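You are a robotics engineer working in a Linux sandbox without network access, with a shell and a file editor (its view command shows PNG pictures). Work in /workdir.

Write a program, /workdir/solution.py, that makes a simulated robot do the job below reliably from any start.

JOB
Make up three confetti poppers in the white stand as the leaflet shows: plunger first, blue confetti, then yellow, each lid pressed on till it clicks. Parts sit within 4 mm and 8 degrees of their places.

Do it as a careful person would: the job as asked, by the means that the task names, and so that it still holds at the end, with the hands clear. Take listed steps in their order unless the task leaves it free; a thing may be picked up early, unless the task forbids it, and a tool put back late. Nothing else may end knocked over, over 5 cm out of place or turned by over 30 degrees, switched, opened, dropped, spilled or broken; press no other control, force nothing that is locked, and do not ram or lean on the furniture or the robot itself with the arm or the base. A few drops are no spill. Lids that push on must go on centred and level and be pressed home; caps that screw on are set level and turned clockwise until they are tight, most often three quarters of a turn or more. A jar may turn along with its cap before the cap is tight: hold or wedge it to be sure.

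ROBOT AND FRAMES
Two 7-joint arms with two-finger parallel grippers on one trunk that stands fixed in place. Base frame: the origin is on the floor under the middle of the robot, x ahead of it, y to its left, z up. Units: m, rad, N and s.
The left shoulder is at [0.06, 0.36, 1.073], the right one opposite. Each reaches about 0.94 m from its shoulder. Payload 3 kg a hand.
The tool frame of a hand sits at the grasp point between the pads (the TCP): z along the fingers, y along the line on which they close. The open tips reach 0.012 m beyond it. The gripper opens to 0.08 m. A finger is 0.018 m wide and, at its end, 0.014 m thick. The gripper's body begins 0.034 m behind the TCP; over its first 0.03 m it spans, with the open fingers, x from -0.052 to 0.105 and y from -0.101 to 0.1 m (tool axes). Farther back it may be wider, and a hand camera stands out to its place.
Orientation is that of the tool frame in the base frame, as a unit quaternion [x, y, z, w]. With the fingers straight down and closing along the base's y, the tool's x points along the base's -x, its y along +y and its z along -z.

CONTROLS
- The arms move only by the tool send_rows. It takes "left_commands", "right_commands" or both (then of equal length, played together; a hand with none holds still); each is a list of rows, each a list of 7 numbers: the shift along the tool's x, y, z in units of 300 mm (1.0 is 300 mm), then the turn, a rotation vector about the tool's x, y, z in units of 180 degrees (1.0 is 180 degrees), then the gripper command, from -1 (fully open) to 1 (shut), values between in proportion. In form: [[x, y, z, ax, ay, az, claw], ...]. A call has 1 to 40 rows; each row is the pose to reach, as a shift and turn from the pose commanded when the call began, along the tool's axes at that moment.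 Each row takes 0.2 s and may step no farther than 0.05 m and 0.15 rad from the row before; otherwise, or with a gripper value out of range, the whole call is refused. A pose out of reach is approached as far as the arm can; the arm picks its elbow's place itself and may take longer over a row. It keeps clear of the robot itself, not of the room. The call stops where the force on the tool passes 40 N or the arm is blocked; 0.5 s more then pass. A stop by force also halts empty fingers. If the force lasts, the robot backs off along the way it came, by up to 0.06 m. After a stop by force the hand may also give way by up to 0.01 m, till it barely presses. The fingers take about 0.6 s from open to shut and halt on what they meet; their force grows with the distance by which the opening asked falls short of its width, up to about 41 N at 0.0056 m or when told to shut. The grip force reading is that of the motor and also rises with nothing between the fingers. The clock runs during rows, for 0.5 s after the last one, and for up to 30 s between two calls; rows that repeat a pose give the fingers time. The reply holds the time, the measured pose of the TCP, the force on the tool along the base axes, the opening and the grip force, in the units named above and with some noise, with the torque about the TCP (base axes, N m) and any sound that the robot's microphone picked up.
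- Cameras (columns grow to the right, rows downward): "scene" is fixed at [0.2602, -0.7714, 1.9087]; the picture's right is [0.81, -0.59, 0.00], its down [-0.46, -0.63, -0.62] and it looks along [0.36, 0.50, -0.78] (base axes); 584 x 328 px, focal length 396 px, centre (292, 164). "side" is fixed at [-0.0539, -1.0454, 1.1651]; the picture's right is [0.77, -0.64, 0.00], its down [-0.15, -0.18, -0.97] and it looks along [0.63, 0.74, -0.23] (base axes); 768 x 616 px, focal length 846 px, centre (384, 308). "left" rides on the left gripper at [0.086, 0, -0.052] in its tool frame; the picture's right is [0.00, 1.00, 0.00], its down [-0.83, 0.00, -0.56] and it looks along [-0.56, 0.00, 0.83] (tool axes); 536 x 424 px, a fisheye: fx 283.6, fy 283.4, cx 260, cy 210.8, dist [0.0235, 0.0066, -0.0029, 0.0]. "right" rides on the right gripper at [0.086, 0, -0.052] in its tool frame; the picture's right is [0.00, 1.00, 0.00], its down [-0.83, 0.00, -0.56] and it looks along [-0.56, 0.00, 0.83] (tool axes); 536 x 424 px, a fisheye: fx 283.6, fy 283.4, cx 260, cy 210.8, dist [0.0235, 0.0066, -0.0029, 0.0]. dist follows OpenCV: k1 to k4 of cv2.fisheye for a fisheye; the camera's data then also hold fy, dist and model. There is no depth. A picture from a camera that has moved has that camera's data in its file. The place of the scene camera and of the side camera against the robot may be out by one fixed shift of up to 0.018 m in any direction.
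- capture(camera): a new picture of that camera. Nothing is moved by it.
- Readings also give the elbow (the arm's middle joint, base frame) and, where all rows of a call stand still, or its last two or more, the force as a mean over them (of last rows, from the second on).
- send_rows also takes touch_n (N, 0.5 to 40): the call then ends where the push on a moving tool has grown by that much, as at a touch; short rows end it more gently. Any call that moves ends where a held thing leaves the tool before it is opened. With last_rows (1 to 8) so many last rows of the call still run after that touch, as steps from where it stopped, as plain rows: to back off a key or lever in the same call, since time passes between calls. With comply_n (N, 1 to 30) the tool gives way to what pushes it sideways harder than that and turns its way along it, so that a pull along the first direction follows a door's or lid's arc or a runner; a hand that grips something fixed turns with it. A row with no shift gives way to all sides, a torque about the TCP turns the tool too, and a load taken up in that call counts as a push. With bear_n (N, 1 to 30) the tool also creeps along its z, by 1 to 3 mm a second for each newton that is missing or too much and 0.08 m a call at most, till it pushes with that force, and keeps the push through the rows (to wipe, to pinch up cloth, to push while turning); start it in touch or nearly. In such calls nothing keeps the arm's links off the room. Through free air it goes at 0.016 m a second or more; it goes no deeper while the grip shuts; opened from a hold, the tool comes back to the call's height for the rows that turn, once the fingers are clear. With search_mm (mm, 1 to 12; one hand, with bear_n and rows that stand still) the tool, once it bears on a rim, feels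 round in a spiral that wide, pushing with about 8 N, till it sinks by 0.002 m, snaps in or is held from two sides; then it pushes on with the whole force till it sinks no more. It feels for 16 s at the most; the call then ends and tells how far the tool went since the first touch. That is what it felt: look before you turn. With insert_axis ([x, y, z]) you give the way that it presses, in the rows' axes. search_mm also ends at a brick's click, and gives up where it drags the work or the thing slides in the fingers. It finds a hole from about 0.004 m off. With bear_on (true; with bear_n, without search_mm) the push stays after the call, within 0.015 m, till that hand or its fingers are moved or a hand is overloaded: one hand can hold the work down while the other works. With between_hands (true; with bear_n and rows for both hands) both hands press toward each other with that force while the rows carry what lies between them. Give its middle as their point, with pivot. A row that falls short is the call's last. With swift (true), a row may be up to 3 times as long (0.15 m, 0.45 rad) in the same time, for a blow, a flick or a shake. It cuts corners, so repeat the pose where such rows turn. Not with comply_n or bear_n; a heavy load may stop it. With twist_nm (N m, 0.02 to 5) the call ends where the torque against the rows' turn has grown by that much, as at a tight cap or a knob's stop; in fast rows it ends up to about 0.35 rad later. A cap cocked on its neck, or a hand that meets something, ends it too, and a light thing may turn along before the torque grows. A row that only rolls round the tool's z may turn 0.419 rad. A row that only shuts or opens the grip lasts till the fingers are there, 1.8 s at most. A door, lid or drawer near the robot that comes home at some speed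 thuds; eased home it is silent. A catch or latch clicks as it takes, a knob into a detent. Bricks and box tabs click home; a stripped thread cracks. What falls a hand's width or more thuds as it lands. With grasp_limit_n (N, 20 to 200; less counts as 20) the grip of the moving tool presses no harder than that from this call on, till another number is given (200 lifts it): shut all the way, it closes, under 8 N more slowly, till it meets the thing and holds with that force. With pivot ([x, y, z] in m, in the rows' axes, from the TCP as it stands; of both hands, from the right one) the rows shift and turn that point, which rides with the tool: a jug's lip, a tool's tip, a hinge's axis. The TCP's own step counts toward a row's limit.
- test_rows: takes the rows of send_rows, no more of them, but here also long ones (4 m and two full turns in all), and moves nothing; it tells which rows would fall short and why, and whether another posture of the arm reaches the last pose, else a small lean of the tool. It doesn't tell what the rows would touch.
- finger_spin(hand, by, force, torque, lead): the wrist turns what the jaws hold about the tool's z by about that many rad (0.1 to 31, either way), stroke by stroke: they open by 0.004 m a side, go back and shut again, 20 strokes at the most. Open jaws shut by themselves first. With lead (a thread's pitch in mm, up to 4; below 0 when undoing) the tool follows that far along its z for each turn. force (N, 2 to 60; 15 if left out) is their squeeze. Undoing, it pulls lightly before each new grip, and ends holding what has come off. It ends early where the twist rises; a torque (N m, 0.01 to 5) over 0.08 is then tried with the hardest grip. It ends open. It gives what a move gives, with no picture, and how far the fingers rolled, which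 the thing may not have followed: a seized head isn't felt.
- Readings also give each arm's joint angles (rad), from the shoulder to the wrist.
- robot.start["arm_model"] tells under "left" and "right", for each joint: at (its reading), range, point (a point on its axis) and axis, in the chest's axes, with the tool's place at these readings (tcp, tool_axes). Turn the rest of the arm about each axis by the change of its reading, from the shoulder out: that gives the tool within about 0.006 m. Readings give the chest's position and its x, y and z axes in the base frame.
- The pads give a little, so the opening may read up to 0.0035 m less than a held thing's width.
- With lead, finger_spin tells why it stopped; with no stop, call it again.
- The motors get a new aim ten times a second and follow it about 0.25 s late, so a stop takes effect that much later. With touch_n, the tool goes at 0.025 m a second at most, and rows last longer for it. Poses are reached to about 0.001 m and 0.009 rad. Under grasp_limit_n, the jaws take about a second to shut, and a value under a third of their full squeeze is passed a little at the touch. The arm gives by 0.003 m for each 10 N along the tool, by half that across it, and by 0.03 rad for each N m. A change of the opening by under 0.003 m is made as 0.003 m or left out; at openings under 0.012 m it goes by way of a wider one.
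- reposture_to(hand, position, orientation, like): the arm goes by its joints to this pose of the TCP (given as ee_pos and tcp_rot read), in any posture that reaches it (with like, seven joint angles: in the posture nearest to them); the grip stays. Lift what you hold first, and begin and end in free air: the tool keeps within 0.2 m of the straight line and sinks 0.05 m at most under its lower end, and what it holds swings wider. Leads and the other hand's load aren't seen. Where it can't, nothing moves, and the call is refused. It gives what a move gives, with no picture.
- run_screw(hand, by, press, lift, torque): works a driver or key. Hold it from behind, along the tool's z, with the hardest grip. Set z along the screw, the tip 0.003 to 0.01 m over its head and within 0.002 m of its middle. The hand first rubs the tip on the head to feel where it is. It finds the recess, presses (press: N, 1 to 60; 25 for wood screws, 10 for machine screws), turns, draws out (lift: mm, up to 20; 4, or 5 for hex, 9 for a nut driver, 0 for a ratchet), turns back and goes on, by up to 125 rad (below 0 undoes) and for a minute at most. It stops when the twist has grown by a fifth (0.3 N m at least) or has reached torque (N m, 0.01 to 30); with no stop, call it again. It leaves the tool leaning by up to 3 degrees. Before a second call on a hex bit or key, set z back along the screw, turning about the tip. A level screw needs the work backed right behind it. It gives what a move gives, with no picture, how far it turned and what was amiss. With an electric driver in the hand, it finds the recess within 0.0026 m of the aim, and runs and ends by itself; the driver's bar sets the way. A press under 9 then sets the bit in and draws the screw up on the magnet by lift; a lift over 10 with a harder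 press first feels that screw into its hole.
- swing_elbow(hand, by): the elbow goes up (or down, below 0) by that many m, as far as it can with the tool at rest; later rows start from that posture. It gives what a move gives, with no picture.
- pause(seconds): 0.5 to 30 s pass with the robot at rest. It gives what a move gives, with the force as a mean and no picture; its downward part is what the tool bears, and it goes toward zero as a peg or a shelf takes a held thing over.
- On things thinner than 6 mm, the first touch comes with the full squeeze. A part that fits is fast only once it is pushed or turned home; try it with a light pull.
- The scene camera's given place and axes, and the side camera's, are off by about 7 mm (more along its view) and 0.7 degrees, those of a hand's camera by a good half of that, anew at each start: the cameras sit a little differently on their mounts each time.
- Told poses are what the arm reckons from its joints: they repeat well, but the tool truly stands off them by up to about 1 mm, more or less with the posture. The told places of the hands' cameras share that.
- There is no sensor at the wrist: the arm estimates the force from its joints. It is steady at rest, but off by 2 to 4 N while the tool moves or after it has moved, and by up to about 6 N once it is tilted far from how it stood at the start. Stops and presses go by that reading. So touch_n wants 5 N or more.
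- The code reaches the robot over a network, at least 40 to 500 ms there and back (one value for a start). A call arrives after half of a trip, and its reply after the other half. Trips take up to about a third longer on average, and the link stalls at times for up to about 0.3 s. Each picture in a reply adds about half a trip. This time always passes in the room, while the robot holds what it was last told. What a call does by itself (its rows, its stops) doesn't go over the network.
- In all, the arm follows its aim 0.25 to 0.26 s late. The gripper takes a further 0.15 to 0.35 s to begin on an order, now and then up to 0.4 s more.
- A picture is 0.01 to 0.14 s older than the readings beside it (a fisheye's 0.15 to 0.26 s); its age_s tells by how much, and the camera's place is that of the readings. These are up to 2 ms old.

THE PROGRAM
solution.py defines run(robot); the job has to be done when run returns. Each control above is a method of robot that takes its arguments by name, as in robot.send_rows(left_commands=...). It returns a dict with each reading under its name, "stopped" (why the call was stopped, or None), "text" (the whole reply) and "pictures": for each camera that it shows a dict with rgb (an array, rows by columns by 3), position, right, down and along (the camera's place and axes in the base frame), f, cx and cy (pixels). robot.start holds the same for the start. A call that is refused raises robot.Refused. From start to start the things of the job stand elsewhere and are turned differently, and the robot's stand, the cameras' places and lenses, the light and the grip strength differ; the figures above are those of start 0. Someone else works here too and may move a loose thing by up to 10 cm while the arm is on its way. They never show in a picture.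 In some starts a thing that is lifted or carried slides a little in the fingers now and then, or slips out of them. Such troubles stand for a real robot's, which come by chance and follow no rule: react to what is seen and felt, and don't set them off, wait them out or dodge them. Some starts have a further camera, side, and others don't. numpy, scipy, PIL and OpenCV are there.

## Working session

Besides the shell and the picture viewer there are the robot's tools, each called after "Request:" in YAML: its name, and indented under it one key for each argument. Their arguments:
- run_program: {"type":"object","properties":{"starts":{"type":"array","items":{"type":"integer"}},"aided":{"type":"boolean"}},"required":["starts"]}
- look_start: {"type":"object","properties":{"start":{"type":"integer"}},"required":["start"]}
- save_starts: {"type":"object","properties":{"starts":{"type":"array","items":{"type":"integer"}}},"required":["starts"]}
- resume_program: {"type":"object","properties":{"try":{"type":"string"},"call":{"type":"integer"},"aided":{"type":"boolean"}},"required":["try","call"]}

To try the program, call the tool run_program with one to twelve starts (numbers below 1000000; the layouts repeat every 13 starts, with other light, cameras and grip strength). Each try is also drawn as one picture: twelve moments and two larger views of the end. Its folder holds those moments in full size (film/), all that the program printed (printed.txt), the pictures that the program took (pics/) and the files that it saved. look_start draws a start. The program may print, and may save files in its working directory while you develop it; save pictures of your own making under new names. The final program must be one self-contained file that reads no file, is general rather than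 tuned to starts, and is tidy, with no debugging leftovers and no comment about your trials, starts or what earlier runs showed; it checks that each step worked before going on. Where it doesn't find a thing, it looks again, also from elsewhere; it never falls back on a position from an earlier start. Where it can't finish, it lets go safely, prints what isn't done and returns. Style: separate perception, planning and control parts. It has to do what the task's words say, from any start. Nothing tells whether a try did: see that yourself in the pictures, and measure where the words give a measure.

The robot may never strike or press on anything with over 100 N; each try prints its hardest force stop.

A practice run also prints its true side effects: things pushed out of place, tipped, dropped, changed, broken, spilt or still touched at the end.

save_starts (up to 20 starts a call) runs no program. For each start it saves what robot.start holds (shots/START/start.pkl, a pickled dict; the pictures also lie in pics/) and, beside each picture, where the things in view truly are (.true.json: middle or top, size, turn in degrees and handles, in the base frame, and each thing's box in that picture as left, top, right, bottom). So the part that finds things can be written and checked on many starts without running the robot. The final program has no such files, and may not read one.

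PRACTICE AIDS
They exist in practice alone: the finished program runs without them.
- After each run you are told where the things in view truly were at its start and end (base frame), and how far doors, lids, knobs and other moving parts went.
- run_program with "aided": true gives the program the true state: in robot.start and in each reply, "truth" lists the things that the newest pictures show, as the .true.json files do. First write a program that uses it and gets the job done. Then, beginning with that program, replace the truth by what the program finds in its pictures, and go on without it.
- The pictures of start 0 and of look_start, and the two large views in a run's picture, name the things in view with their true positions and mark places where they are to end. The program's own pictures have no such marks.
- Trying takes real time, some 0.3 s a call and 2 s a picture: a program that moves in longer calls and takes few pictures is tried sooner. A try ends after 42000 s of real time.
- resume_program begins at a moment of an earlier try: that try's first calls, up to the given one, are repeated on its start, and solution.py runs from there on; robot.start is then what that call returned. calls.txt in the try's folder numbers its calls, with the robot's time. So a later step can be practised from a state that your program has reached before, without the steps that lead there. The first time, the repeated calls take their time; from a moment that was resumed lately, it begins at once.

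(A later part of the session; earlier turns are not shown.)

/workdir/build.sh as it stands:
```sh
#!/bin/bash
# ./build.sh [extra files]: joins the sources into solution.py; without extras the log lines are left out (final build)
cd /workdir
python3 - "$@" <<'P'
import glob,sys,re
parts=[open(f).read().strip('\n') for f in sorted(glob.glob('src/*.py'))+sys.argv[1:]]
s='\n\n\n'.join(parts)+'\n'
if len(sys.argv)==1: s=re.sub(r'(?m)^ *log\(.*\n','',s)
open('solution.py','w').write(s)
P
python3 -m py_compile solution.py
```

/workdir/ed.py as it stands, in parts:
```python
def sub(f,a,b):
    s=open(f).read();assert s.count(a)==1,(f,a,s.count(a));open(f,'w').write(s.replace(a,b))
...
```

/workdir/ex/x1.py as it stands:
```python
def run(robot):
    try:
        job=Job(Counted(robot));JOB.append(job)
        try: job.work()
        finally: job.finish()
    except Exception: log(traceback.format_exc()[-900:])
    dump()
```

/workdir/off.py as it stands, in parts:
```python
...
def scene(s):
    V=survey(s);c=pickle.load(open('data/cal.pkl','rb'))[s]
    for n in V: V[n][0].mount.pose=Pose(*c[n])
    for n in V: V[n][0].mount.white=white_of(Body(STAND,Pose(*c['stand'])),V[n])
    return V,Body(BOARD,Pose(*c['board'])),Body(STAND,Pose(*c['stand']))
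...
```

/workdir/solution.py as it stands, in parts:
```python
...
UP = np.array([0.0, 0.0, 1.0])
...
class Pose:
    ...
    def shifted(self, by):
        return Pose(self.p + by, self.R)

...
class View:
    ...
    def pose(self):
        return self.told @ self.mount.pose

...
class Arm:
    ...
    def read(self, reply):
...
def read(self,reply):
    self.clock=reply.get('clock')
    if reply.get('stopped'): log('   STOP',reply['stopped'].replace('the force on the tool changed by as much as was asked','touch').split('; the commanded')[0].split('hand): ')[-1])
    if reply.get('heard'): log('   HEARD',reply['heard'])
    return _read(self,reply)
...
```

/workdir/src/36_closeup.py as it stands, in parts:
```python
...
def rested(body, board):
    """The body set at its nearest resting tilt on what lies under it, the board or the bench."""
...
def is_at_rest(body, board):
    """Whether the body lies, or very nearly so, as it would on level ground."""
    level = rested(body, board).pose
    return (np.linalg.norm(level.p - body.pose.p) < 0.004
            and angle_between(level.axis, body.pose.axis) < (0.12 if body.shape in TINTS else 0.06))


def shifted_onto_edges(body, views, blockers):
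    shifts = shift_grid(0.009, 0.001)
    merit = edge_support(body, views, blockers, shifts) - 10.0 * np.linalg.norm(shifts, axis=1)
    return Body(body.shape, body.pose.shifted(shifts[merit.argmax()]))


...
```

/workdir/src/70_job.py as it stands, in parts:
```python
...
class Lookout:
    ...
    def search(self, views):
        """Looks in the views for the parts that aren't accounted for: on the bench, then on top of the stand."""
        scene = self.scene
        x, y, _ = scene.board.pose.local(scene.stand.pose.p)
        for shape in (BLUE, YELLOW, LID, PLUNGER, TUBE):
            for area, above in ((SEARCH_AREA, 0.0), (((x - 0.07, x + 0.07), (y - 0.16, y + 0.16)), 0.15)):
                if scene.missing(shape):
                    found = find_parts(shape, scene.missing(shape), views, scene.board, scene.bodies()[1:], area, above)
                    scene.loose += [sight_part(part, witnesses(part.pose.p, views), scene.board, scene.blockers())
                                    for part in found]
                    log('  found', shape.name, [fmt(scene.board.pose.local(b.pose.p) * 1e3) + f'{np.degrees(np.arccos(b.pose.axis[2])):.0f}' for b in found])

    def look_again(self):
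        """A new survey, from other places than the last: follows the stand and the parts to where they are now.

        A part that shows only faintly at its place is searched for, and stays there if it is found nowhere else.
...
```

```bash
cd /workdir && cat src/52_grasp.py src/60_control.py
```

```text
# ---------------------------------------------------------------- planning: grips and transfers

SPINS = np.radians(np.arange(0, 360, 10))
RELEASE_GAP = 0.005
EASY, AWKWARD = 3.0, 6.0
HANDY_STANCES = {PLUNGER: [(PLUNGER_LEAN, 180), (PLUNGER_LEAN, 140), (PLUNGER_LEAN, 100)],
                 TUBE: [(0.0, 0), (np.pi / 2, 180), (np.pi / 2, 140)]}
LAYING_TILTS = {PLUNGER: [PLUNGER_LEAN, np.radians(98)]}
PECK_STEPS = {TUBE: 0.0015, PLUNGER: 0.001, BLUE: 0.002, YELLOW: 0.002, LID: 0.0015}
PECKS = sorted(itertools.product(range(-3, 4), range(-1, 2)), key=lambda step: np.hypot(step[0] / 1.7, step[1]))[:13]


class Grip:
    """A way to hold a round part: the tool's pose in the part's frame, up to a spin about the part's axis."""

    def __init__(self, hold, width, cost):
        self.hold, self.width, self.cost = hold, width, cost

    def reversed(self):
        """The same grip from the other end of the part."""
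        return Grip(Pose(R=turn(np.pi, 0)) @ self.hold, self.width, self.cost + 1.0)

    def tools(self, pose):
        return [pose @ Pose(R=turn(spin, 2)) @ self.hold for spin in SPINS]


def side_grip(pitch, lowest, radius, cost):
    """Pads on opposite sides of a round wall, reaching down the part's axis to the height `lowest`."""
    angle = np.radians(pitch)
    height = lowest + PAD_HALF * (abs(np.cos(angle)) + abs(np.sin(angle)))
    return Grip(Pose(height * UP, hand_axes(0.0, angle)) @ Pose(-PAD_CENTRE * UP), 2 * radius, cost)


def face_grips(ends, radius, cost):
    """Pads on two end faces, with their middles at that radius from the axis."""
    return [Grip(Pose([radius + PAD_CENTRE, 0.0, np.mean(ends)], [[0, 0, -1], [-side, 0, 0], [0, side, 0]]),
                 ends[1] - ends[0], cost) for side in (-1, 1)]


def fitting_grips(shape, perched=False):
    """The grips by which a part can be put into its place, each with a cost for being awkward."""
    if shape is TUBE:
        return [side_grip(pitch, lowest, TUBE.radius, ((pitch + 20) / 70) ** 2 + extra)
                for pitch in range(-75, 91, 15) for lowest, extra in ((0.016, 0.0), (0.002, 0.3))
                if abs(pitch) >= 45 or not extra]
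    if shape is PLUNGER:
        lowest = PLUNGER_NECK + (0.002 if perched else 0.0)
        return [side_grip(pitch, lowest, PLUNGER.radius, ((pitch + 40) / 30) ** 2) for pitch in range(-70, 1, 10)]
    lowest, spread = (-0.003, 40) if shape is not LID else (-0.0035, 30)
    return [side_grip(pitch, lowest, shape.radius, ((pitch - 20) / spread) ** 2) for pitch in range(-20, 71, 10)]


def moving_grips(shape):
    """The grips by which a part can be moved to a better place on the board."""
    if shape is PLUNGER:
        pitches = [sign * pitch for sign in (-1, 1) for pitch in (45, 60, 77, 95)]
        from_tip = [sign * pitch for sign in (-1, 1) for pitch in (115, 125, 135)]
        return (face_grips((PLUNGER_NECK, PLUNGER.top), 0.015, 0.0)
                + [side_grip(pitch, 0.024, PLUNGER.radius, 0.2) for pitch in pitches]
                + [side_grip(pitch, 0.003, 0.003, 0.5) for pitch in pitches]
                + [side_grip(pitch, -0.014, 0.003, 1.0) for pitch in from_tip])
    if shape is TUBE:
        return (fitting_grips(shape) + face_grips((TUBE_FOOT, TUBE_RIM), 0.021, 1.0)
                + [side_grip(pitch, -0.005, TUBE.radius, 0.0).reversed() for pitch in (-60, -45, 45, 60)])
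    lowest = -0.008 if shape is not LID else -0.0035
    grips = [side_grip(pitch, lowest, shape.radius, ((pitch - 10) / 50) ** 2) for pitch in (-25, *range(-20, 71, 10))]
    return grips + [grip.reversed() for grip in grips]


class Stance:
    """Where the hand takes or leaves a part, and the posture from which it comes straight down to there."""

    def __init__(self, part, tool, opening, posture, cost):
        self.part, self.tool, self.opening, self.posture, self.cost = part, tool, opening, posture, cost


def best_stance(arm, scene, grip, part, gap, surroundings, limit):
    """The best spin of a grip round a part, with the fingers open by the gap; None if none costs less than limit."""
    ground, obstacles = surroundings
    opening = min(grip.width + 2 * gap, FULL_OPENING)
    points = hand_skin(opening)
    tools = [tool for tool in grip.tools(part.pose)
             if tool.axis[2] < 0.05 and np.linalg.norm(tool.p - 0.207 * tool.axis - arm.model.shoulder) < 0.81]
    tools = list(itertools.compress(tools, hand_clearance(ground, tools, points) > 0.0005))
    gaps = hand_clearance(obstacles, tools, points)
    best = None
    for k in np.argsort(-gaps):
        tool, crowding = tools[k], (0.008 / max(gaps[k], 1e-4)) ** 2
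        if gaps[k] < 0.0025 or crowding > limit:
            break
        posture, effort = best_posture(arm.model, tool, ground + obstacles, arm.joints, travel_cost=0.01)
        effort += 1.5 * sum(np.linalg.norm(tool.p - other.p) < 0.02 and np.linalg.norm(tool.R - other.R) < 0.45
                            for other in scene.setbacks)
        if crowding + effort >= limit:
            continue
        rise = rise_clear(scene.skyline(), np.concatenate([tool.apply(points[::3]), skin(part.solids(), 0.01)]), 0.04)
        above = nearest_posture(arm.model, tool.shifted(rise * UP), posture)
        way = [tool.shifted(height * UP) for height in np.arange(rise, 0.0, -0.015)]
        if above is not None and hand_clearance(obstacles, way, points).min() > min(gaps[k] - 0.001, 0.006):
            best = Stance(part, tool, opening, above, crowding + effort)
            limit = best.cost
    return best


class Transfer:
    """How one arm takes a part and where it leaves it."""

    def __init__(self, arm, grip, pick, place, cost):
        self.arm, self.grip, self.pick, self.place, self.cost = arm, grip, pick, place, cost


def plan_transfer(arms, scene, part, grips, goals, limit=16.0):
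    """The cheapest transfer of a part to one of the goals (pose, cost), or None."""
    at_part = scene.surroundings(part, without=part)
    goals = [(Body(part.shape, pose), extra) for pose, extra in goals]
    at_goals = [scene.surroundings(goal, without=part) for goal, _ in goals]
    best = None
    for grip, arm in itertools.product(sorted(grips, key=lambda grip: grip.cost), arms):
        pick = None
        for gap, extra in ((0.008, 0.0), (0.004, 0.8)):
            budget = pick.cost if pick else limit - grip.cost
            stance = best_stance(arm, scene, grip, part, gap, at_part, budget - extra)
            if stance:
                pick, stance.cost = stance, stance.cost + extra
        for (goal, extra), around in zip(goals, at_goals) if pick else ():
            spent = grip.cost + pick.cost + extra
            place = best_stance(arm, scene, grip, goal, RELEASE_GAP, around, limit - spent)
            if place:
                best = Transfer(arm, grip, pick, place, spent + place.cost)
                limit = best.cost
    return best


def plan_fitting(arms, scene, part, hole, limit=16.0):
    goal = scene.seat(hole, RELEASES[part.shape])
    return plan_transfer(arms, scene, part, fitting_grips(part.shape, scene.is_on_stand(part)), [(goal, 0.0)], limit)


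def open_places(scene, part, stances):
    """Poses with room round them, on the board in front of the stand, for a part at these tilts and azimuths."""
    poses, front = [], max(part.shape.radius, part.shape.top) - 0.143
    for (tilt, azimuth), x, y in itertools.product(stances, (front, front + 0.03), np.arange(-0.15, 0.13, 0.03)):
        pose = Pose([x, y, 0.0], turn(np.radians(azimuth), 2) @ turn(tilt, 1))
        poses.append(scene.board.pose @ pose.shifted(-Body(part.shape, pose).lowest() * UP))
    room = hand_clearance(scene.surroundings(part, without=part)[1], poses, skin(part.shape.solids, 0.01))
    return [pose for pose, gap in zip(poses, room) if gap > max(0.015, room.max() - 0.02)]


def fitting_cost(arms, scene, part, pose, hole):
    """What it would cost to fit the part if it lay at that pose; AWKWARD at most."""
    here, part.pose = part.pose, pose
    fitting = plan_fitting(arms, scene, part, hole, AWKWARD)
    part.pose = here
    return fitting.cost if fitting else AWKWARD


def plan_shift(arms, scene, part, hole):
    """A transfer to a place on the board from which the part can be fitted easily, or None."""
    places = open_places(scene, part, HANDY_STANCES.get(part.shape, [(0.0, 0)]))
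    goals = [(pose, fitting_cost(arms, scene, part, pose, hole)) for pose in places[::max(1, len(places) // 8)]]
    goals = sorted((goal for goal in goals if goal[1] < AWKWARD), key=lambda goal: goal[1])
    return plan_transfer(arms, scene, part, moving_grips(part.shape), goals[:4])


def plan_laying(arms, scene, part, hole):
    """A transfer that only lays the part on its side in the open, for one that stands on its head or lies badly."""
    if part.shape in TINTS and part.pose.axis[2] > 0.9:
        return None
    goals = []
    for stance in itertools.product(LAYING_TILTS.get(part.shape, [np.pi / 2]), range(0, 360, 45)):
        places = open_places(scene, part, [stance])
        for pose in places[::max(1, len(places) // 2)]:
            cost = fitting_cost(arms, scene, part, pose, hole)
            goals += [(pose, cost), (pose.shifted(0.008 * UP), cost + 1.5)]
    return plan_transfer(arms, scene, part, moving_grips(part.shape), sorted(goals, key=lambda goal: goal[1]))


def beside(shape, goal, eye, peck):
    """The goal moved by so many steps along and across the line of sight; a plunger swings about its disc."""
    along = unit((goal.p - eye) * [1, 1, 0])
    aside = PECK_STEPS[shape] * (peck[0] * along + peck[1] * np.cross(UP, along))
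    if shape is not PLUNGER:
        return goal.shifted(aside)
    axes = least_turn(goal.axis, (PLUNGER_NECK + PLUNGER.top) * goal.axis - aside) @ goal.R
    return Pose(goal.apply(PLUNGER_NECK * UP) - PLUNGER_NECK * axes[:, 2], axes)


def plan_step(arms, scene, parts, hole):
    """The next transfer toward fitting one of these parts at the hole: (part, transfer, whether it fits it)."""
    def cheapest(plan):
        plans = [(part, plan(arms, scene, part, hole)) for part in parts]
        return min((item for item in plans if item[1]), key=lambda item: item[1].cost, default=(None, None))

    part, fitting = cheapest(plan_fitting)
    if fitting is None or fitting.cost > EASY:
        other, shift = cheapest(plan_shift)
        if shift and (fitting is None or shift.cost < fitting.cost):
            return other, shift, False
    return (part, fitting, True) if fitting else (*cheapest(plan_laying), False)
# ---------------------------------------------------------------- control

GRIP_FORCE, TOUCH_FORCE = 20, 7


class StepFailed(Exception):
    """A step did not work; the text says why."""


class Arm:
    """One arm: its latest readings, what it holds, and its elementary moves."""

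    def __init__(self, robot, name):
        self.robot, self.name = robot, name
        self.model = ArmModel(name, robot.start)
        self.mount = Mount()
        self.claw = -1.0
        self.load, self.load_width = None, 0.0
        self.clicks = 0
        self.read(robot.start)

    def read(self, reply):
        self.pose = Pose(reply[self.name + "_ee_pos"], Rotation.from_quat(reply[self.name + "_tcp_rot"]).as_matrix())
        self.joints = np.array(reply[self.name + "_joint angles"])
        self.force = np.array(reply[self.name + "_contact_force"])
        self.opening = reply[self.name + "_opening"]
        self.clicks += any(sound in str(reply.get("heard")) for sound in ("snap", "click"))
        if self.load and self.opening < self.load_width - 0.003:
            self.load = None
            raise StepFailed("it left the fingers")
        return reply

    def rest(self, seconds=0.5):
        return self.read(self.robot.pause(seconds=seconds))

    def look(self):
        """A picture taken at rest."""
        self.rest()
        return View(self.robot.capture(camera=self.name)["pictures"][self.name], self.mount, self.pose, self.opening)

    def send(self, steps, **options):
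        """Plays rows, each a shift (m) and a rotation vector (rad) in the tool's axes."""
        rows = [[*(step[:3] / 0.3).tolist(), *(step[3:] / np.pi).tolist(), self.claw] for step in steps]
        try:
            return self.read(self.robot.send_rows(**{self.name + "_commands": rows}, **options))
        except self.robot.Refused as refusal:
            raise StepFailed(f"a move of the {self.name} arm was refused ({refusal})") from refusal

    def slide(self, target, speed=0.1, **options):
        """Goes straight toward a pose close by; returns how far from it the tool ends."""
        change = self.pose.inverse() @ target
        step = np.append(change.p, to_rotvec(change.R))
        count = max(np.linalg.norm(step[:3]) / (0.2 * speed), np.linalg.norm(step[3:]) / 0.06)
        count = int(np.clip(np.ceil(count), 1, 40))
        self.send([step * (k + 1) / count for k in range(count)], **options)
        return np.linalg.norm(self.pose.p - target.p)

    def feel(self, target, speed=0.025):
        """Like slide, but a touch ends it."""
        return self.slide(target, speed, touch_n=TOUCH_FORCE)

    def approach(self, target, speed=0.025):
        """Feels its way to a pose where nothing should be in the way."""
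        if self.feel(target, speed) > 0.003 and self.feel(target, speed / 2) > 0.003:
            raise StepFailed(f"something is in the way of the {self.name} hand")

    def press(self, force, floor):
        """Pushes down in small steps till a click is heard, the force is reached or the tool is at the floor."""
        self.rest()
        clicks, unloaded, height, sent = self.clicks, self.force[2], self.pose.p[2], 0.0
        down = np.append(-UP @ self.pose.R, np.zeros(3))
        while self.clicks == clicks and self.force[2] - unloaded < force and self.pose.p[2] > floor and sent < 0.05:
            if self.send([down * 0.0025 * share for share in (0.5, 1.0, 1.0)])["stopped"]:
                return self.clicks > clicks
            sent += 0.0025
            log('    press', (self.pose.p[2] - floor) * 1e3, self.force[2] - unloaded, self.opening)
        self.send([-down * (sent - height + self.pose.p[2]) * share for share in (0.25, 0.5, 0.75, 1.0)])
        return self.clicks > clicks

    def set_opening(self, width, **options):
        self.claw = float(np.clip(1 - 2 * width / FULL_OPENING, -1, 1))
        self.send([np.zeros(6)], **options)

    def grasp(self, load, width):
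        """Closes on a part (posed in the tool frame) of that width."""
        self.set_opening(0.0, grasp_limit_n=GRIP_FORCE)
        self.rest()
        log('  gripped', self.opening, width)
        if not max(width - 0.0045, 0.0015) < self.opening < width + 0.003:
            raise StepFailed("the fingers didn't close on it")
        self.load, self.load_width = load, self.opening

    def release(self):
        self.load = None
        self.set_opening(self.opening + 2 * RELEASE_GAP + 0.002)
        self.rest()

    def let_go(self):
        """Opens the fingers if they are shut; a load is first lowered till it bears."""
        if self.load:
            self.feel(self.pose.shifted(-0.25 * UP))
        if self.claw == 1.0:
            self.release()

    def withdraw(self, solids):
        """Goes straight up till the hand and its load are clear of the solids."""
        points = self.pose.apply(hand_skin(self.opening, self.load))
        if clearance(solids, points) < 0.008:
            start = self.pose
            self.slide(start.shifted(0.015 * UP), 0.04)
            self.slide(start.shifted(rise_clear(solids, points) * UP))

    def reposture(self, posture):
        """One move straight in joint space; False if the robot refuses it."""
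        tool = self.model.tool(posture)
        try:
            reply = self.read(self.robot.reposture_to(hand=self.name, position=tool.p.tolist(), like=posture.tolist(),
                                                      orientation=Rotation.from_matrix(tool.R).as_quat().tolist()))
        except self.robot.Refused:
            log('   REFUSED')
            return False
        if reply["stopped"]:
            raise StepFailed(f"the {self.name} arm was stopped on its way ({reply['stopped']})")
        return True

    def swing(self, posture):
        """Goes straight in joint space, in stretches that keep to the planned way; a load is carried in short ones."""
        start = self.joints
        way = self.model.forward(np.linspace(start, posture, 12))[0]
        length, angle = np.linalg.norm(np.diff(way, axis=0), axis=1).sum(), np.abs(posture - start).max()
        count = int(max(angle / 0.7, length / 0.07) if self.load else angle / 1.3) + 1
        done, stops = 0.0, [k / count for k in range(count, 0, -1)]
        while stops:
            if self.reposture(start + stops[-1] * (posture - start)):
                done = stops.pop()
            elif (stops[-1] - done) * angle > 0.1:
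                stops.append((done + stops[-1]) / 2)
            else:
                raise StepFailed(f"the {self.name} arm can't take a posture")

    def travel(self, posture, solids):
        """Goes to a posture by a route that clears the solids."""
        route = plan_route(self.model, solids, hand_skin(self.opening, self.load), self.joints, posture)
        if route is None:
            raise StepFailed(f"the {self.name} arm has no clear way")
        for q in route:
            self.swing(q)

    def go(self, pose, solids):
        """Travels to a pose; False if it is out of reach or there is no clear way to it."""
        points = hand_skin(self.opening, self.load)
        posture, _ = best_posture(self.model, pose, solids, self.joints, travel_cost=0.15)
        if posture is None or hand_clearance(solids, [pose], points)[0] < 0.004:
            return False
        route = plan_route(self.model, solids, points, self.joints, posture)
        for q in route or ():
            self.swing(q)
        return route is not None
```

```bash
cd /workdir && export OMP_NUM_THREADS=1 && cat ed.py && python3 - <<'P'
from ed import *
sub('src/36_closeup.py','''def shifted_onto_edges(''','''def lift_if_sunk(body, board):
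    """Raises a resting body that seems to lie a little way inside the ground."""
    if is_at_rest(body, board):
        body.pose = body.pose.shifted(max(rested(body, board).pose.p[2] - body.pose.p[2], 0.0) * UP)


def shifted_onto_edges(''')
sub('src/70_job.py','''for b in found])

    def look_again''','''for b in found])
        for part in scene.loose:
            lift_if_sunk(part, scene.board)

    def look_again''')
P
./build.sh && sed -n 1,330p solution.py
```

```text
def sub(f,a,b):
    s=open(f).read();assert s.count(a)==1,(f,a,s.count(a));open(f,'w').write(s.replace(a,b))
def between(f,a,b,new):
    s=open(f).read();i=s.index(a);j=s.index(b,i) if b else len(s);open(f,'w').write(s[:i]+new+s[j:])
"""Makes up three confetti poppers in the white stand: tubes, plungers, blue, yellow, lids.

The file has these parts: geometry, models of the kit and the robot, perception, planning, control, the job.
Everything is located with the hand cameras, by fitting the known shapes to the edges in their pictures.
"""
import collections
import copy
import heapq
import itertools

import cv2
import numpy as np
from scipy import ndimage
from scipy.linalg import block_diag
from scipy.spatial.transform import Rotation


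# ---------------------------------------------------------------- geometry

UP = np.array([0.0, 0.0, 1.0])


def unit(v):
    v = np.asarray(v, float)
    return v / (np.linalg.norm(v, axis=-1, keepdims=True) + 1e-12)


def turn(angle, axis):
    """Rotation matrices about the coordinate axis 0, 1 or 2."""
    angle = np.asarray(angle, float)
    i, j = (axis + 1) % 3, (axis + 2) % 3
    rot = np.zeros(angle.shape + (3, 3))
    rot[..., axis, axis] = 1.0
    rot[..., i, i] = rot[..., j, j] = np.cos(angle)
    rot[..., j, i] = np.sin(angle)
    rot[..., i, j] = -rot[..., j, i]
    return rot


def from_rotvec(vector):
    return cv2.Rodrigues(np.asarray(vector, float))[0]


def to_rotvec(rot):
    return Rotation.from_matrix(rot).as_rotvec()


def angle_between(a, b):
    return float(np.arccos(np.clip(unit(a) @ unit(b), -1.0, 1.0)))


def heading(azimuth):
    return np.array([np.cos(azimuth), np.sin(azimuth), 0.0])


def frame_along(axis):
    """A rotation whose z is the axis and whose x is level."""
    z = unit(axis)
    x = np.array([-z[1], z[0], 0.0]) if abs(z[2]) < 0.9999 else np.array([z[2], 0.0, -z[0]])
    x = unit(x)
    return np.array([x, np.cross(z, x), z]).T


class Pose:
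    """A rigid transform: position p and rotation matrix R."""

    def __init__(self, p=(0.0, 0.0, 0.0), R=None):
        self.p = np.array(p, float)
        self.R = np.eye(3) if R is None else np.array(R, float)

    def __matmul__(self, other):
        return Pose(self.apply(other.p), self.R @ other.R)

    @property
    def axis(self):
        return self.R[:, 2]

    def apply(self, points):
        return np.asarray(points, float) @ self.R.T + self.p

    def local(self, points):
        return (np.asarray(points, float) - self.p) @ self.R

    def inverse(self):
        return Pose(-self.p @ self.R, self.R.T)

    def shifted(self, by):
        return Pose(self.p + by, self.R)

    def nudged(self, step):
        """Moved by a shift and a rotation vector, both in its own axes."""
        return self @ Pose(step[:3], from_rotvec(step[3:]))


class Solid:
    """A box, or with round=True a cylinder about its z, given by its half sizes."""

    def __init__(self, pose, half, round=False):
        self.pose, self.half, self.round = pose, np.array(half, float), round
        self.radius = float(np.linalg.norm(self.half[1:] if round else self.half))

    def moved(self, pose):
        return Solid(pose @ self.pose, self.half, self.round)

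    def distance(self, points):
        """Signed distance of the points from the surface."""
        q = self.pose.local(points)
        if self.round:
            q = np.stack([np.hypot(q[..., 0], q[..., 1]), q[..., 2]], -1)
        d = np.abs(q) - (self.half[1:] if self.round else self.half)
        return np.linalg.norm(np.maximum(d, 0.0), axis=-1) + np.minimum(d.max(-1), 0.0)

    def hides(self, eye, points, inset=0.0003):
        """Whether the solid, less an inset, lies between the eye and each point."""
        origin = self.pose.local(eye)
        ray = self.pose.local(points) - origin
        ray[np.abs(ray) < 1e-12] = 1e-12
        half = self.half - inset
        a, b = (-half - origin) / ray, (half - origin) / ray
        enter, leave = np.minimum(a, b).max(-1), np.maximum(a, b).min(-1)
        if self.round:
            flat = (ray[..., :2] ** 2).sum(-1)
            middle = -(ray[..., :2] @ origin[:2]) / flat
            square = middle ** 2 - (origin[:2] @ origin[:2] - half[0] ** 2) / flat
            span = np.sqrt(np.maximum(square, 0.0))
            enter, leave = np.maximum(enter, middle - span), np.minimum(leave, middle + span)
        return np.maximum(enter, 0.0) < np.minimum(leave, 1.0)


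def box(x, y, z):
    """A box from its three ranges."""
    ranges = np.array([x, y, z], float)
    return Solid(Pose(ranges.mean(1)), np.abs(np.diff(ranges)[:, 0]) / 2)


def cylinder(radius, z):
    return Solid(Pose([0.0, 0.0, np.mean(z)]), [radius, radius, abs(z[1] - z[0]) / 2], round=True)


def line_outline(start, end, count):
    """Points along a line, each with its tangent: an array of count x 2 x 3."""
    start, end = np.array(start, float), np.array(end, float)
    share = (np.arange(count)[:, None] + 1.0) / (count + 1)
    return np.stack([start + share * (end - start), np.tile(unit(end - start), (count, 1))], 1)


def circle_outline(centre, radius, count):
    angle = (np.arange(count) + 0.5) * 2 * np.pi / count
    out = np.stack([np.cos(angle), np.sin(angle), 0 * angle], 1)
    return np.stack([centre + radius * out, out[:, [1, 0, 2]] * [-1, 1, 0]], 1)


def flank_outline(eye, radius, z, count):
    """The two sides of a cylinder about the z axis, as the eye sees them."""
    away = np.hypot(eye[0], eye[1])
    if away < 1.05 * radius:
        return np.zeros((0, 2, 3))
    sides = np.arctan2(eye[1], eye[0]) + np.arccos(radius / away) * np.array([-1, 1])
    return np.concatenate([line_outline(radius * heading(a) + z[0] * UP, radius * heading(a) + z[1] * UP, count)
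                           for a in sides])


def rectangle_outline(x, y, z, spacing):
    corners = np.array([[x[0], y[0], z], [x[1], y[0], z], [x[1], y[1], z], [x[0], y[1], z]])
    return np.concatenate([line_outline(a, b, max(4, int(np.linalg.norm(b - a) / spacing)))
                           for a, b in zip(corners, np.roll(corners, -1, 0))])


# ---------------------------------------------------------------- models of the kit and the robot

class RoundShape:
    """A part that is round about its z, which points up once it is fitted. The origin is its middle.

    Sections are (radius, from, to). Those that are seen, or clear, stop short of bevels; rings are further edges.
    """

    def __init__(self, name, sections, seen, clear=(), rings=()):
        self.name = name
        self.solids = [cylinder(r, ends) for r, *ends in sections]
        self.opaque = [cylinder(r, ends) for r, *ends in seen]
        self.radius = max(section[0] for section in sections)
        self.top = max(section[2] for section in sections)
        self.sections = sections
        self.flanks = list(seen) + list(clear)
        rings = [(r, z) for r, *ends in self.flanks for z in ends] + list(rings)
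        self.rings = np.concatenate([circle_outline(z * UP, r, int(20 + 800 * r)) for r, z in rings])

    def outline(self, eye):
        return np.concatenate([self.rings] + [flank_outline(eye, r, (a, b), int(2 + 250 * (b - a)))
                                              for r, a, b in self.flanks])


class FlatShape:
    """A fixture of blocks whose top faces and drilled holes give its outline."""

    def __init__(self, name, blocks, holes, hidden=()):
        self.name = name
        self.solids = self.opaque = [box(*block) for block in list(blocks) + list(hidden)]
        self.edges = np.concatenate([rectangle_outline(x, y, z[1], 0.01) for x, y, z in blocks]
                                    + [circle_outline(centre, r, int(8 + 1900 * r)) for centre, r in holes])

    def outline(self, eye):
        return self.edges


HOLE_ROW = (-0.085, 0.0, 0.085)
BOARD_THICKNESS = 0.009
STAND_HEIGHT = 0.082
NOZZLE_FOOT, TUBE_FOOT, TUBE_FLOOR = -0.0415, -0.0285, -0.0225
TUBE_BORE, DISC_THICKNESS = 0.021, 0.008

BOARD = FlatShape("board",
                  [((-0.16, 0.16), (-0.43, 0.43), (-BOARD_THICKNESS, 0.0)),
                   ((-0.075, -0.045), (0.175, 0.395), (0.0, 0.040)),
                   ((0.068, 0.122), (0.165, 0.405), (0.0, 0.016))],
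                  [((-0.06, 0.285 + y, 0.040), 0.0033) for y in HOLE_ROW]
                  + [((0.095, 0.285 + y, 0.016), 0.0085) for y in HOLE_ROW])
STAND = FlatShape("stand",
                  [((-0.032, 0.032), (-0.135, 0.135), (0.070, STAND_HEIGHT)),
                   ((-0.05, 0.05), (-0.135, 0.135), (0.0, 0.012))],
                  [((0.0, y, STAND_HEIGHT), 0.0085) for y in HOLE_ROW],
                  [((-0.032, 0.032), (side * 0.123, side * 0.135), (0.0, 0.075)) for side in (-1, 1)])
TUBE = RoundShape("tube", [(0.008, NOZZLE_FOOT, TUBE_FOOT), (0.0235, TUBE_FOOT, 0.0415)],
                  [(0.008, -0.0408, TUBE_FOOT)], clear=[(0.0234, TUBE_FOOT, 0.0415)],
                  rings=[(TUBE_BORE, 0.0413), (0.0235, TUBE_FLOOR), (0.0032, TUBE_FOOT)])
NOZZLE = RoundShape("tube's nozzle", [(0.008, NOZZLE_FOOT, TUBE_FOOT)], [(0.008, -0.0408, TUBE_FOOT)])
PLUNGER = RoundShape("plunger", [(0.02, 0.032, 0.04), (0.003, -0.04, 0.032)],
                     [(0.0199, 0.032, 0.0398), (0.003, -0.0395, 0.032)])
STEM = RoundShape("plunger's stem", [(0.003, -0.04, 0.0)], [(0.003, -0.0395, 0.0)])
BLUE = RoundShape("blue confetti", [(0.019, -0.013, 0.013)], [(0.0187, -0.0126, 0.012)])
YELLOW = RoundShape("yellow confetti", [(0.019, -0.013, 0.013)], [(0.0187, -0.0126, 0.012)])
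LID = RoundShape("lid", [(0.027, -0.006, 0.006)], [(0.0269, -0.006, 0.005)])

# The tilts at which the parts rest on level ground.
PLUNGER_LEAN = np.arctan2(2 * PLUNGER.top - DISC_THICKNESS, PLUNGER.radius - 0.003)
RESTING_TILTS = {TUBE: (0.0, np.pi / 2, np.pi), PLUNGER: (PLUNGER_LEAN, np.pi), BLUE: (0.0, np.pi / 2),
                 YELLOW: (0.0, np.pi / 2), LID: (0.0, np.pi)}

BENCH = box((-0.20, 0.50), (-0.45, 0.75), (-0.06, -BOARD_THICKNESS))
# Room that the arms keep out of, in the frame of the board.
KEEP_OUT = [box((0.0, 0.15), (-0.425, 0.17), (0.0, 0.32)).moved(Pose([0.186, 0.0, -0.009], turn(0.47, 1))),  # leaflet
            box((0.174, 0.60), (-1.30, -0.468), (-0.75, 1.10)),  # shelves
            box((-0.75, -0.22), (0.70, 1.30), (-0.75, 0.33))]  # chair


class Body:
    """A shape at a pose in the base frame."""

    def __init__(self, shape, pose):
        self.shape, self.pose = shape, pose

    def solids(self):
        return [solid.moved(self.pose) for solid in self.shape.solids]

    def opaque(self):
        return [solid.moved(self.pose) for solid in self.shape.opaque]

    def at(self, height):
        """The point of its axis at that height over its origin."""
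        return self.pose.p + height * self.pose.axis

    def lowest(self):
        """The height of a round body's lowest point."""
        slant = np.hypot(*self.pose.axis[:2])
        return min(self.at(z)[2] - radius * slant for radius, *ends in self.shape.sections for z in ends)


PAD_CENTRE, PAD_HALF = 0.003, 0.009
FINGERTIP_EDGE = np.array([-0.008, 0.0, 0.012])
HAND_BODY = [box((-0.022, 0.022), (-0.102, 0.102), (-0.050, -0.034)),
             box((-0.030, 0.030), (-0.102, 0.102), (-0.110, -0.050)),
             box((-0.052, -0.028), (-0.017, 0.017), (-0.083, -0.044))]
HAND_FITTINGS = [box((0.075, 0.116), (-0.018, 0.018), (-0.085, -0.044)),  # camera
                 box((0.030, 0.080), (-0.008, 0.008), (-0.100, -0.068)),  # its stalk
                 box((-0.030, 0.030), (-0.090, 0.090), (-0.155, -0.110))]  # cable and grip


def finger_solids(opening):
    """The fingers in the tool frame, from the tips to the roots."""
    steps = [(PAD_HALF, (0.0, 0.0145), (-0.006, 0.012)), (0.010, (0.007, 0.021), (-0.017, -0.006)),
             (0.0105, (0.010, 0.026), (-0.034, -0.017))]
    return [box((-x, x), side * (opening / 2 + np.array(y)), z) for x, y, z in steps for side in (-1, 1)]


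SIDES = {"left": 1, "right": -1}
JOINT_RANGE = np.array([[-2.862, 2.862], [-1.727, 1.727], [-2.862, 2.862], [0.5, 3.036],
                        [-2.862, 2.862], [-0.575, 3.124], [-3.647, 2.076]])
UPPER_ARM, FOREARM = np.array([0.0825, 0.0, 0.316]), np.array([-0.0825, 0.0, 0.384])
WRIST_TO_TOOL = np.array([-0.088, 0.0, 0.207])


class ArmModel:
    """Kinematics of one arm. The left one is the mirror image of the right."""

    def __init__(self, name, start):
        self.side = SIDES[name]
        self.shoulder = np.array(start["chest position"]) + start["arm_model"][name]["point"][0]

    def forward(self, q):
        """Tool position, tool rotation, elbow and wrist for joint angles (... x 7)."""
        q, m = np.asarray(q, float), -self.side
        rot = turn(m * q[..., 0], 2) @ turn(q[..., 1], 1) @ turn(m * q[..., 2], 2)
        elbow = self.shoulder + rot @ UPPER_ARM
        rot = rot @ turn(q[..., 3], 1)
        wrist = elbow + rot @ FOREARM
        rot = rot @ turn(m * q[..., 4], 2) @ turn(q[..., 5], 1)
        return wrist + rot @ WRIST_TO_TOOL, rot @ turn(m * q[..., 6], 2), elbow, wrist

    def tool(self, q):
        return Pose(*self.forward(q)[:2])

    def postures(self, pose, step=0.02):
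        """All postures that reach the pose, found in closed form for each angle of the last joint."""
        m = -self.side
        q7 = np.arange(*JOINT_RANGE[6], step)
        flange = pose.R @ turn(-m * q7, 2)
        span = pose.p - flange @ WRIST_TO_TOOL - self.shoulder
        upper, fore = np.linalg.norm(UPPER_ARM), np.linalg.norm(FOREARM)
        bend = ((span ** 2).sum(1) - upper ** 2 - fore ** 2) / (2 * upper * fore)
        q4 = np.arccos(np.clip(bend, -1, 1)) + angle_between(UPPER_ARM, FOREARM)
        in_forearm = turn(-q4, 1) @ UPPER_ARM + FOREARM
        in_flange = np.einsum("nji,nj->ni", flange, span)
        ratio = in_forearm[:, 2] / np.hypot(in_flange[:, 0], in_flange[:, 2])
        keep = (np.abs(bend) < 1) & (np.abs(ratio) < 1)
        q7, q4, flange, in_forearm, in_flange, ratio = (a[keep] for a in (q7, q4, flange, in_forearm, in_flange, ratio))
        found = []
        for branch in (1, -1):
            q6 = np.arctan2(-in_flange[:, 0], in_flange[:, 2]) + branch * np.arccos(ratio)
            across = np.einsum("nij,nj->ni", turn(q6, 1), in_flange) * np.sign(in_forearm[:, :1])
            q5 = -np.arctan2(across[:, 1], across[:, 0])
```

```bash
cd /workdir && export OMP_NUM_THREADS=1 && grep -n "log(\|open(\|pickle\|truth\|fmt(\|desc(\|import os\|imwrite" solution.py; awk 'length>120' solution.py | wc -l; wc -l solution.py; python3 - <<'P'
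import ast,builtins
src=open('solution.py').read();t=ast.parse(src)
import solution
names={n.id for n in ast.walk(t) if isinstance(n,ast.Name) and isinstance(n.ctx,ast.Load)}
stored={n.id for n in ast.walk(t) if isinstance(n,ast.Name) and isinstance(n.ctx,ast.Store)}|{a.arg for n in ast.walk(t) if isinstance(n,ast.arguments) for a in n.args+n.kwonlyargs+([n.vararg] if n.vararg else [])+([n.kwarg] if n.kwarg else [])}
defs={n.name for n in ast.walk(t) if isinstance(n,(ast.FunctionDef,ast.ClassDef))}
exc={n.name for n in ast.walk(t) if isinstance(n,ast.ExceptHandler) and n.name}
attrs={n.attr for n in ast.walk(t) if isinstance(n,ast.Attribute)}
print('undefined',names-stored-defs-exc-set(dir(builtins))-set(dir(solution)))
print('unused defs',{d for d in defs if d not in names and d not in attrs and not d.startswith('__')})
print('unused vars',{s for s in stored if s not in names and s not in attrs})
P
cp solution.py v/final_a.py
```

```text
413:            log = np.log(cv2.GaussianBlur(self.rgb, (0, 0), 0.8) + 25.0)
554:    red, green, blue = np.moveaxis(np.log(cv2.GaussianBlur(view.rgb, (0, 0), 0.7) + 8.0), -1, 0)
565:    return np.log(cv2.GaussianBlur(view.rgb, (0, 0), 0.7).min(2) + 10.0)
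775:            votes += facing * np.sign(0.075 - np.log(sample(view.rgb, view.project(points)).sum(1) + 30.0).std())
0
1865 solution.py
undefined set()
unused defs {'run', 'nudged', 'rays'}
unused vars {'_'}
```

```bash
cd /workdir && grep -n "nudged\|rays" solution.py src/*.py ex/dev.py ex/x1.py off.py t_*.py | head -20; sed -n 360,660p solution.py
```

```text
solution.py:90:    def nudged(self, step):
solution.py:391:    def rays(self, uv):
src/10_geometry.py:73:    def nudged(self, step):
src/30_vision.py:52:    def rays(self, uv):
    """A picture of a hand's fisheye camera, with the tool pose and opening that it was taken at."""

    def __init__(self, picture, mount, tool, opening):
        axes = np.array([picture["right"], picture["down"], picture["along"]], float).T
        self.told = Pose(picture["position"], Rotation.from_matrix(axes).as_matrix())
        self.mount, self.tool, self.opening = mount, tool, opening
        self.focal = np.array([picture["f"], picture["fy"]])
        self.centre = np.array([picture["cx"], picture["cy"]])
        self.lens = np.append(np.array(picture["dist"], float)[::-1], 1.0)
        self.rgb = picture["rgb"].astype(np.float32)
        self.size = np.array(self.rgb.shape[1::-1])
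        self.hand = [solid.moved(tool) for solid in finger_solids(opening) + HAND_BODY]
        self.cache = {}

    @property
    def pose(self):
        return self.told @ self.mount.pose

    def in_tool_frame(self):
        """The same picture for things that are posed in the frame of the tool."""
        view = copy.copy(self)
        view.told, view.tool = self.tool.inverse() @ self.told, Pose()
        view.hand = finger_solids(self.opening) + HAND_BODY
        return view

    def project(self, points):
        c = self.pose.local(points)
        off_axis = np.hypot(c[..., 0], c[..., 1]) + 1e-12
        angle = np.minimum(np.arctan2(off_axis, c[..., 2]), 1.5)
        return c[..., :2] * (angle * np.polyval(self.lens, angle ** 2) / off_axis)[..., None] * self.focal + self.centre

    def rays(self, uv):
        flat = (uv - self.centre) / self.focal
        bent = angle = np.linalg.norm(flat, axis=-1, keepdims=True) + 1e-12
        for _ in range(6):
            angle = bent / np.polyval(self.lens, angle ** 2)
        return np.concatenate([flat / bent * np.sin(angle), np.cos(angle)], -1) @ self.pose.R.T

    def framed(self, uv):
        return ((uv > 5) & (uv < self.size - 6)).all(-1) & (np.linalg.norm(uv - self.centre, axis=-1) < 295)

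    def sees(self, points, blockers=()):
        """Which points are in the picture and hidden by neither the hand nor the blockers."""
        seen = self.framed(self.project(points))
        eye = self.pose.p
        for solids, inset in ((self.hand, -0.001), (blockers, 0.0002)):
            for solid in solids:
                seen[seen] = ~solid.hides(eye, points[seen], inset)
        return seen

    def edge_field(self):
        """Per pixel a vector at twice the angle of the edge's normal, of length 1 at a clear edge."""
        if "edges" not in self.cache:
            log = np.log(cv2.GaussianBlur(self.rgb, (0, 0), 0.8) + 25.0)
            gx, gy = cv2.Sobel(log, -1, 1, 0, scale=0.125), cv2.Sobel(log, -1, 0, 1, scale=0.125)
            xx, yy, xy = (cv2.GaussianBlur(t.sum(2), (0, 0), 0.8) for t in (gx * gx, gy * gy, gx * gy))
            grain = 4.0 * np.percentile(xx + yy, 25) + 5e-5
            self.cache["edges"] = np.dstack([xx - yy, 2 * xy]) / (xx + yy + grain)[..., None]
        return self.cache["edges"]

    def nearest_edges(self, uv, normals, reach):
        """For each point the offset along its normal to the likeliest edge, and a weight for that edge."""
        steps = np.arange(-np.ceil(reach) - 1.5, np.ceil(reach) + 1.6, 0.5)
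        line = uv[:, None] + steps[:, None] * normals[:, None]
        along = (normals[:, ::-1] * [-1, 1])[:, None]
        profile = np.mean([sample(self.rgb, line + k * along) for k in (-1.3, 0.0, 1.3)], 0)
        slope = np.linalg.norm(profile[:, 4:] - profile[:, :-4], axis=2)
        before, here, after, steps = slope[:, :-2], slope[:, 1:-1], slope[:, 2:], steps[3:-3]
        contrast = here / (profile.mean((1, 2))[:, None] + 25.0)
        merit = np.sqrt(contrast) * ((here >= before) & (here >= after)) * np.exp(-(steps / reach) ** 2)
        best = np.arange(len(uv)), merit.argmax(1)
        curve = np.minimum(before[best] - 2 * here[best] + after[best], -1e-6)
        offset = steps[best[1]] + np.clip(0.25 * (before[best] - after[best]) / curve, -0.25, 0.25)
        return offset, np.clip(contrast[best] / 0.08 - 0.25, 0.0, 1.0) * (merit[best] > 0)


def visible_outline(body, view, blockers):
    """The points of a body's outline that the view shows, and the outline's normals in the picture."""
    outline = body.shape.outline(body.pose.local(view.pose.p))
    points, tangents = body.pose.apply(outline[:, 0]), outline[:, 1] @ body.pose.R.T
    seen = view.sees(points, body.opaque() + list(blockers))
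    points, tangents = points[seen], tangents[seen]
    along = unit(view.project(points + 1e-4 * tangents) - view.project(points))
    return points, along[:, ::-1] * [-1, 1]


def edge_support(body, views, blockers=(), shifts=None):
    """How well edges in the views bear out the body's outline, from 0 to 1; for each shift if any are given."""
    moves = np.zeros((1, 3)) if shifts is None else shifts
    total, count = np.zeros(len(moves)), 20
    for view in views:
        points, normals = visible_outline(body, view, blockers)
        doubled = np.stack([normals[:, 0] ** 2 - normals[:, 1] ** 2, 2 * normals[:, 0] * normals[:, 1]], 1)
        if len(points):
            total += (sample(view.edge_field(), view.project(points + moves[:, None])) * doubled).sum((1, 2))
            count += len(points)
    return float(total[0] / count) if shifts is None else total / count


class Prior:
    """Where something is expected, with the spreads of its shift and turn along the given axes."""

    def __init__(self, pose, shift, twist, axes=np.eye(3)):
        self.pose = pose
        self.weight = np.zeros((6, 6))
        for k, spread in ((0, shift), (3, twist)):
            self.weight[k:k + 3, k:k + 3] = axes @ np.diag(np.ones(3) / np.square(spread)) @ axes.T

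    def pull(self, pose):
        return np.append(self.pose.p - pose.p, to_rotvec(self.pose.R @ pose.R.T))


def align(priors, views, blockers=(), reaches=(4, 3, 2, 1.5), mount=None):
    """Moves the bodies (the keys of priors) till their outlines lie on edges; also corrects the mount if given."""
    bodies = list(priors)
    if mount is not None:
        priors = {**priors, mount: Prior(Pose(), 0.006, 0.01)}
    for reach in reaches:
        slopes, offsets, weights = [], [], []
        for (k, body), view in itertools.product(enumerate(bodies), views):
            others = [solid for other in bodies if other is not body for solid in other.opaque()]
            points, normals = visible_outline(body, view, others + list(blockers))
            if len(points) < 3:
                continue
            uv, camera = view.project(points), view.pose
            offset, weight = view.nearest_edges(uv, normals, reach)
            gain = ((view.project(points + 1e-5 * np.eye(3)[:, None]) - uv) * normals).sum(2).T / 1e-5
            slope = np.zeros((len(points), 6 * len(priors)))
            slope[:, 6 * k:6 * k + 6] = np.hstack([gain, np.cross(points - body.pose.p, gain)])
            if mount is not None:
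                slope[:, -6:] = -np.hstack([gain @ view.told.R, np.cross(points - camera.p, gain) @ view.told.R])
            slopes.append(slope)
            offsets.append(offset)
            weights.append(weight)
        if not slopes:
            return
        slope, offset, weight = np.concatenate(slopes), np.concatenate(offsets), np.concatenate(weights)
        stiffness = block_diag(*[prior.weight for prior in priors.values()])
        pull = stiffness @ np.concatenate([prior.pull(thing.pose) for thing, prior in priors.items()])
        step = np.zeros(slope.shape[1])
        for scale in (1.0, 0.6, 0.4, 0.3, 0.3):
            w = weight / (1 + ((offset - slope @ step) / (scale * reach)) ** 2)
            step = np.linalg.solve(slope.T @ (slope * w[:, None]) + stiffness, slope.T @ (w * offset) + pull)
        for thing, move in zip(priors, step.reshape(-1, 6)):
            thing.pose = Pose(thing.pose.p + move[:3], from_rotvec(move[3:]) @ thing.pose.R)


def level_prior(body, shift=0.02, height=0.01):
    """For something that stands level, with its place and heading free."""
    yaw = np.arctan2(body.pose.R[1, 0], body.pose.R[0, 0])
    return Prior(Pose(body.pose.p, turn(yaw, 2)), [shift, shift, height], [2e-4, 2e-4, 0.2])


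def shift_grid(reach, step, axes=np.eye(3)[:2]):
    """Shifts on a square grid along the axes."""
    ticks = np.arange(-round(reach / step), round(reach / step) + 1) * step
    return np.array(list(itertools.product(ticks, repeat=len(axes)))) @ np.asarray(axes)


# ---------------------------------------------------------------- perception: board and stand

WORK_PLACE = (0.75, 0.0, 0.75)  # the middle of the search for the board


def top_down(views, measure, x, y, height):
    """A per-pixel measure, averaged over the views, on a level grid; NaN where no view sees it."""
    grid = np.stack(np.meshgrid(x, y, [height], indexing="ij"), -1)[:, :, 0]
    total, count = np.zeros(grid.shape[:2]), np.zeros(grid.shape[:2])
    for view in views:
        seen = view.sees(grid.reshape(-1, 3)).reshape(count.shape)
        total += seen * sample(measure(view), view.project(grid))
        count += seen
    return np.where(count > 0, total / np.maximum(count, 1), np.nan)


def search_plane(shape, pattern, views, measure, centre, height, reach, yaws):
    """The level pose about a centre at which the measure looks most like pattern(local points)."""
    cell = 0.005
    half = np.max([np.abs(solid.pose.p) + solid.half for solid in shape.solids], 0)[:2] + 0.06
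    x, y = (centre[k] + np.arange(-half[k] - reach[k], half[k] + reach[k], cell) for k in (0, 1))
    field = top_down(views, measure, x, y, height)
    field = np.nan_to_num(field - np.nanmean(field)).astype(np.float32)
    local = np.stack(np.meshgrid(*(np.arange(-h, h, cell) for h in half), [0.0], indexing="ij"), -1)[:, :, 0]
    best = (-np.inf, None)
    for yaw in yaws:
        match = cv2.matchTemplate(field, pattern(local @ turn(yaw, 2)).astype(np.float32), cv2.TM_CCORR)
        i, j = np.unravel_index(match.argmax(), match.shape)
        if match[i, j] > best[0]:
            best = (match[i, j], Pose([x[i] + half[0], y[j] + half[1], centre[2]], turn(yaw, 2)))
    return Body(shape, best[1])


def tint(view):
    """Per pixel, how much bluer than red and how much greener than purple it is, whatever its brightness."""
    red, green, blue = np.moveaxis(np.log(cv2.GaussianBlur(view.rgb, (0, 0), 0.7) + 8.0), -1, 0)
    return np.dstack([blue - red, green - (red + blue) / 2])


def coolness(view):
    """High on the blue-grey mat, low on wood."""
    return np.clip(tint(view)[..., 0], -0.4, 0.15)


def paleness(view):
    """High on white things: the level of the darkest colour channel."""
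    return np.log(cv2.GaussianBlur(view.rgb, (0, 0), 0.7).min(2) + 10.0)


def inner_against_rim(points, half, rim):
    """+ within a rectangle, - in a band round it, summing to nothing."""
    outside = (np.abs(points[..., :2]) - half).max(-1)
    inner, band = (outside < 0) & (outside > -rim), (outside > 0) & (outside < rim)
    return inner / inner.sum() - band / band.sum()


def settle(body, views, blockers=()):
    """Refines a rough level pose by its edges."""
    for reach, step in ((0.018, 0.003), (0.003, 0.0015)):
        shifts = shift_grid(reach, step)
        body.pose = body.pose.shifted(shifts[edge_support(body, views, blockers, shifts).argmax()])
    align({body: level_prior(body)}, views, blockers, (8, 6, 4, 3, 2))
    return body


def find_board(views):
    board = search_plane(BOARD, lambda points: inner_against_rim(points, (0.16, 0.43), 0.035), views, coolness,
                         WORK_PLACE, WORK_PLACE[2], (0.12, 0.3), np.radians(np.arange(-12, 13, 2)))
    return settle(board, views)


def find_stand(views, board):
    stand = search_plane(STAND, lambda points: inner_against_rim(points, (0.032, 0.135), 0.03), views, paleness,
                         board.pose.p, board.pose.p[2] + STAND_HEIGHT, (0.15, 0.2), np.radians(np.arange(-30, 31, 3)))
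    return settle(stand, views)


def calibrate(fixtures, views, first, second):
    """Fits the fixtures and the first camera mount to the views taken by it, then the second mount to the fixtures."""
    own = [view for view in views if view.mount is first]
    align({body: level_prior(body) for body in fixtures}, own, (), (8, 8, 6, 5, 4, 3, 2, 2, 1.5), first)
    copies, own = [Body(body.shape, body.pose) for body in fixtures], [view for view in views if view.mount is second]
    for spread, reaches in ((2e-5, (14, 12, 10, 8, 6, 5, 4, 3)), (1e-3, (3, 2, 2, 1.5))):
        align({body: Prior(body.pose, spread, 2 * spread) for body in copies}, own, (), reaches, second)


def white_of(stand, views):
    """The tint of the stand's top."""
    height = STAND_HEIGHT + 0.001
    points = stand.pose.apply([(x, y, height) for x in (-0.02, 0.02) for y in np.linspace(-0.12, 0.12, 9)])
    tints = [sample(tint(view), view.project(points))[view.sees(points)] for view in views]
    return np.median(np.concatenate(tints), 0)


# ---------------------------------------------------------------- perception: loose parts

TINTS = {BLUE: (0.95, -0.01), YELLOW: (-1.08, 0.38), LID: (-0.24, -0.39)}
SEARCH_AREA = ((-0.21, 0.24), (-0.47, 0.72))
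CELL = 0.004


def likeness(view, shape):
    """Per pixel, from 0 to 255, how much it looks like the shape: its tint, or white in a patch of the right size."""
    if shape not in view.cache:
        off = np.linalg.norm((tint(view) - view.mount.white - TINTS.get(shape, 0.0)) * [1.0, 1.5], axis=2)
        like = np.clip((0.4 - off) / 0.1 if shape in TINTS else (0.22 - off) / 0.08, 0.0, 1.0)
        if shape not in TINTS:
            pale = paleness(view)
            window, contrast = (61, 0.14) if shape is PLUNGER else (27, 0.10)
            around = cv2.medianBlur((pale * 45).astype(np.uint8), window) / 45.0
            like = np.clip((pale - around - 0.04) / contrast, 0.0, like)
        if shape is TUBE:
            like = cv2.morphologyEx(like, cv2.MORPH_CLOSE, np.ones((9, 9), np.uint8))
        view.cache[shape] = (255 * like).round().astype(np.uint8)
    return view.cache[shape]


def consensus(points, shape, views, blockers):
    """For each point, how far the views that see it agree that it has the shape's colour."""
    values = np.zeros((len(views), len(points)), np.float32)
    for value, view in zip(values, views):
        uv = view.project(points)
        value[:] = sample(likeness(view, shape), uv) * view.framed(uv) / 255
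    likely = np.flatnonzero(values.sum(0) > 0.9)
    seen = np.array([view.sees(points[likely], blockers) for view in views])
    agreed = np.zeros(len(points), np.float32)
    agreed[likely] = (values[:, likely] * seen).sum(0) / np.maximum(seen.sum(0), 2.5)
    return agreed


class Volume:
    """The consensus on a colour over a grid in the board's frame."""

    def __init__(self, shape, views, board, fixtures, area, top):
        ticks = [np.arange(a, b, CELL) for a, b in (*area, (-0.006, top))]
        grid = board.pose.apply(np.stack(np.meshgrid(*ticks, indexing="ij"), -1))
        self.points, self.frame = grid.reshape(-1, 3), Pose(grid[0, 0, 0], board.pose.R)
        batches = np.array_split(self.points, 12)
        self.flat = np.concatenate([consensus(batch, shape, views, fixtures) for batch in batches])
        self.values = self.flat.reshape(grid.shape[:3])
        self.erase(fixtures + [solid.moved(board.pose) for solid in KEEP_OUT], 0.002)
```

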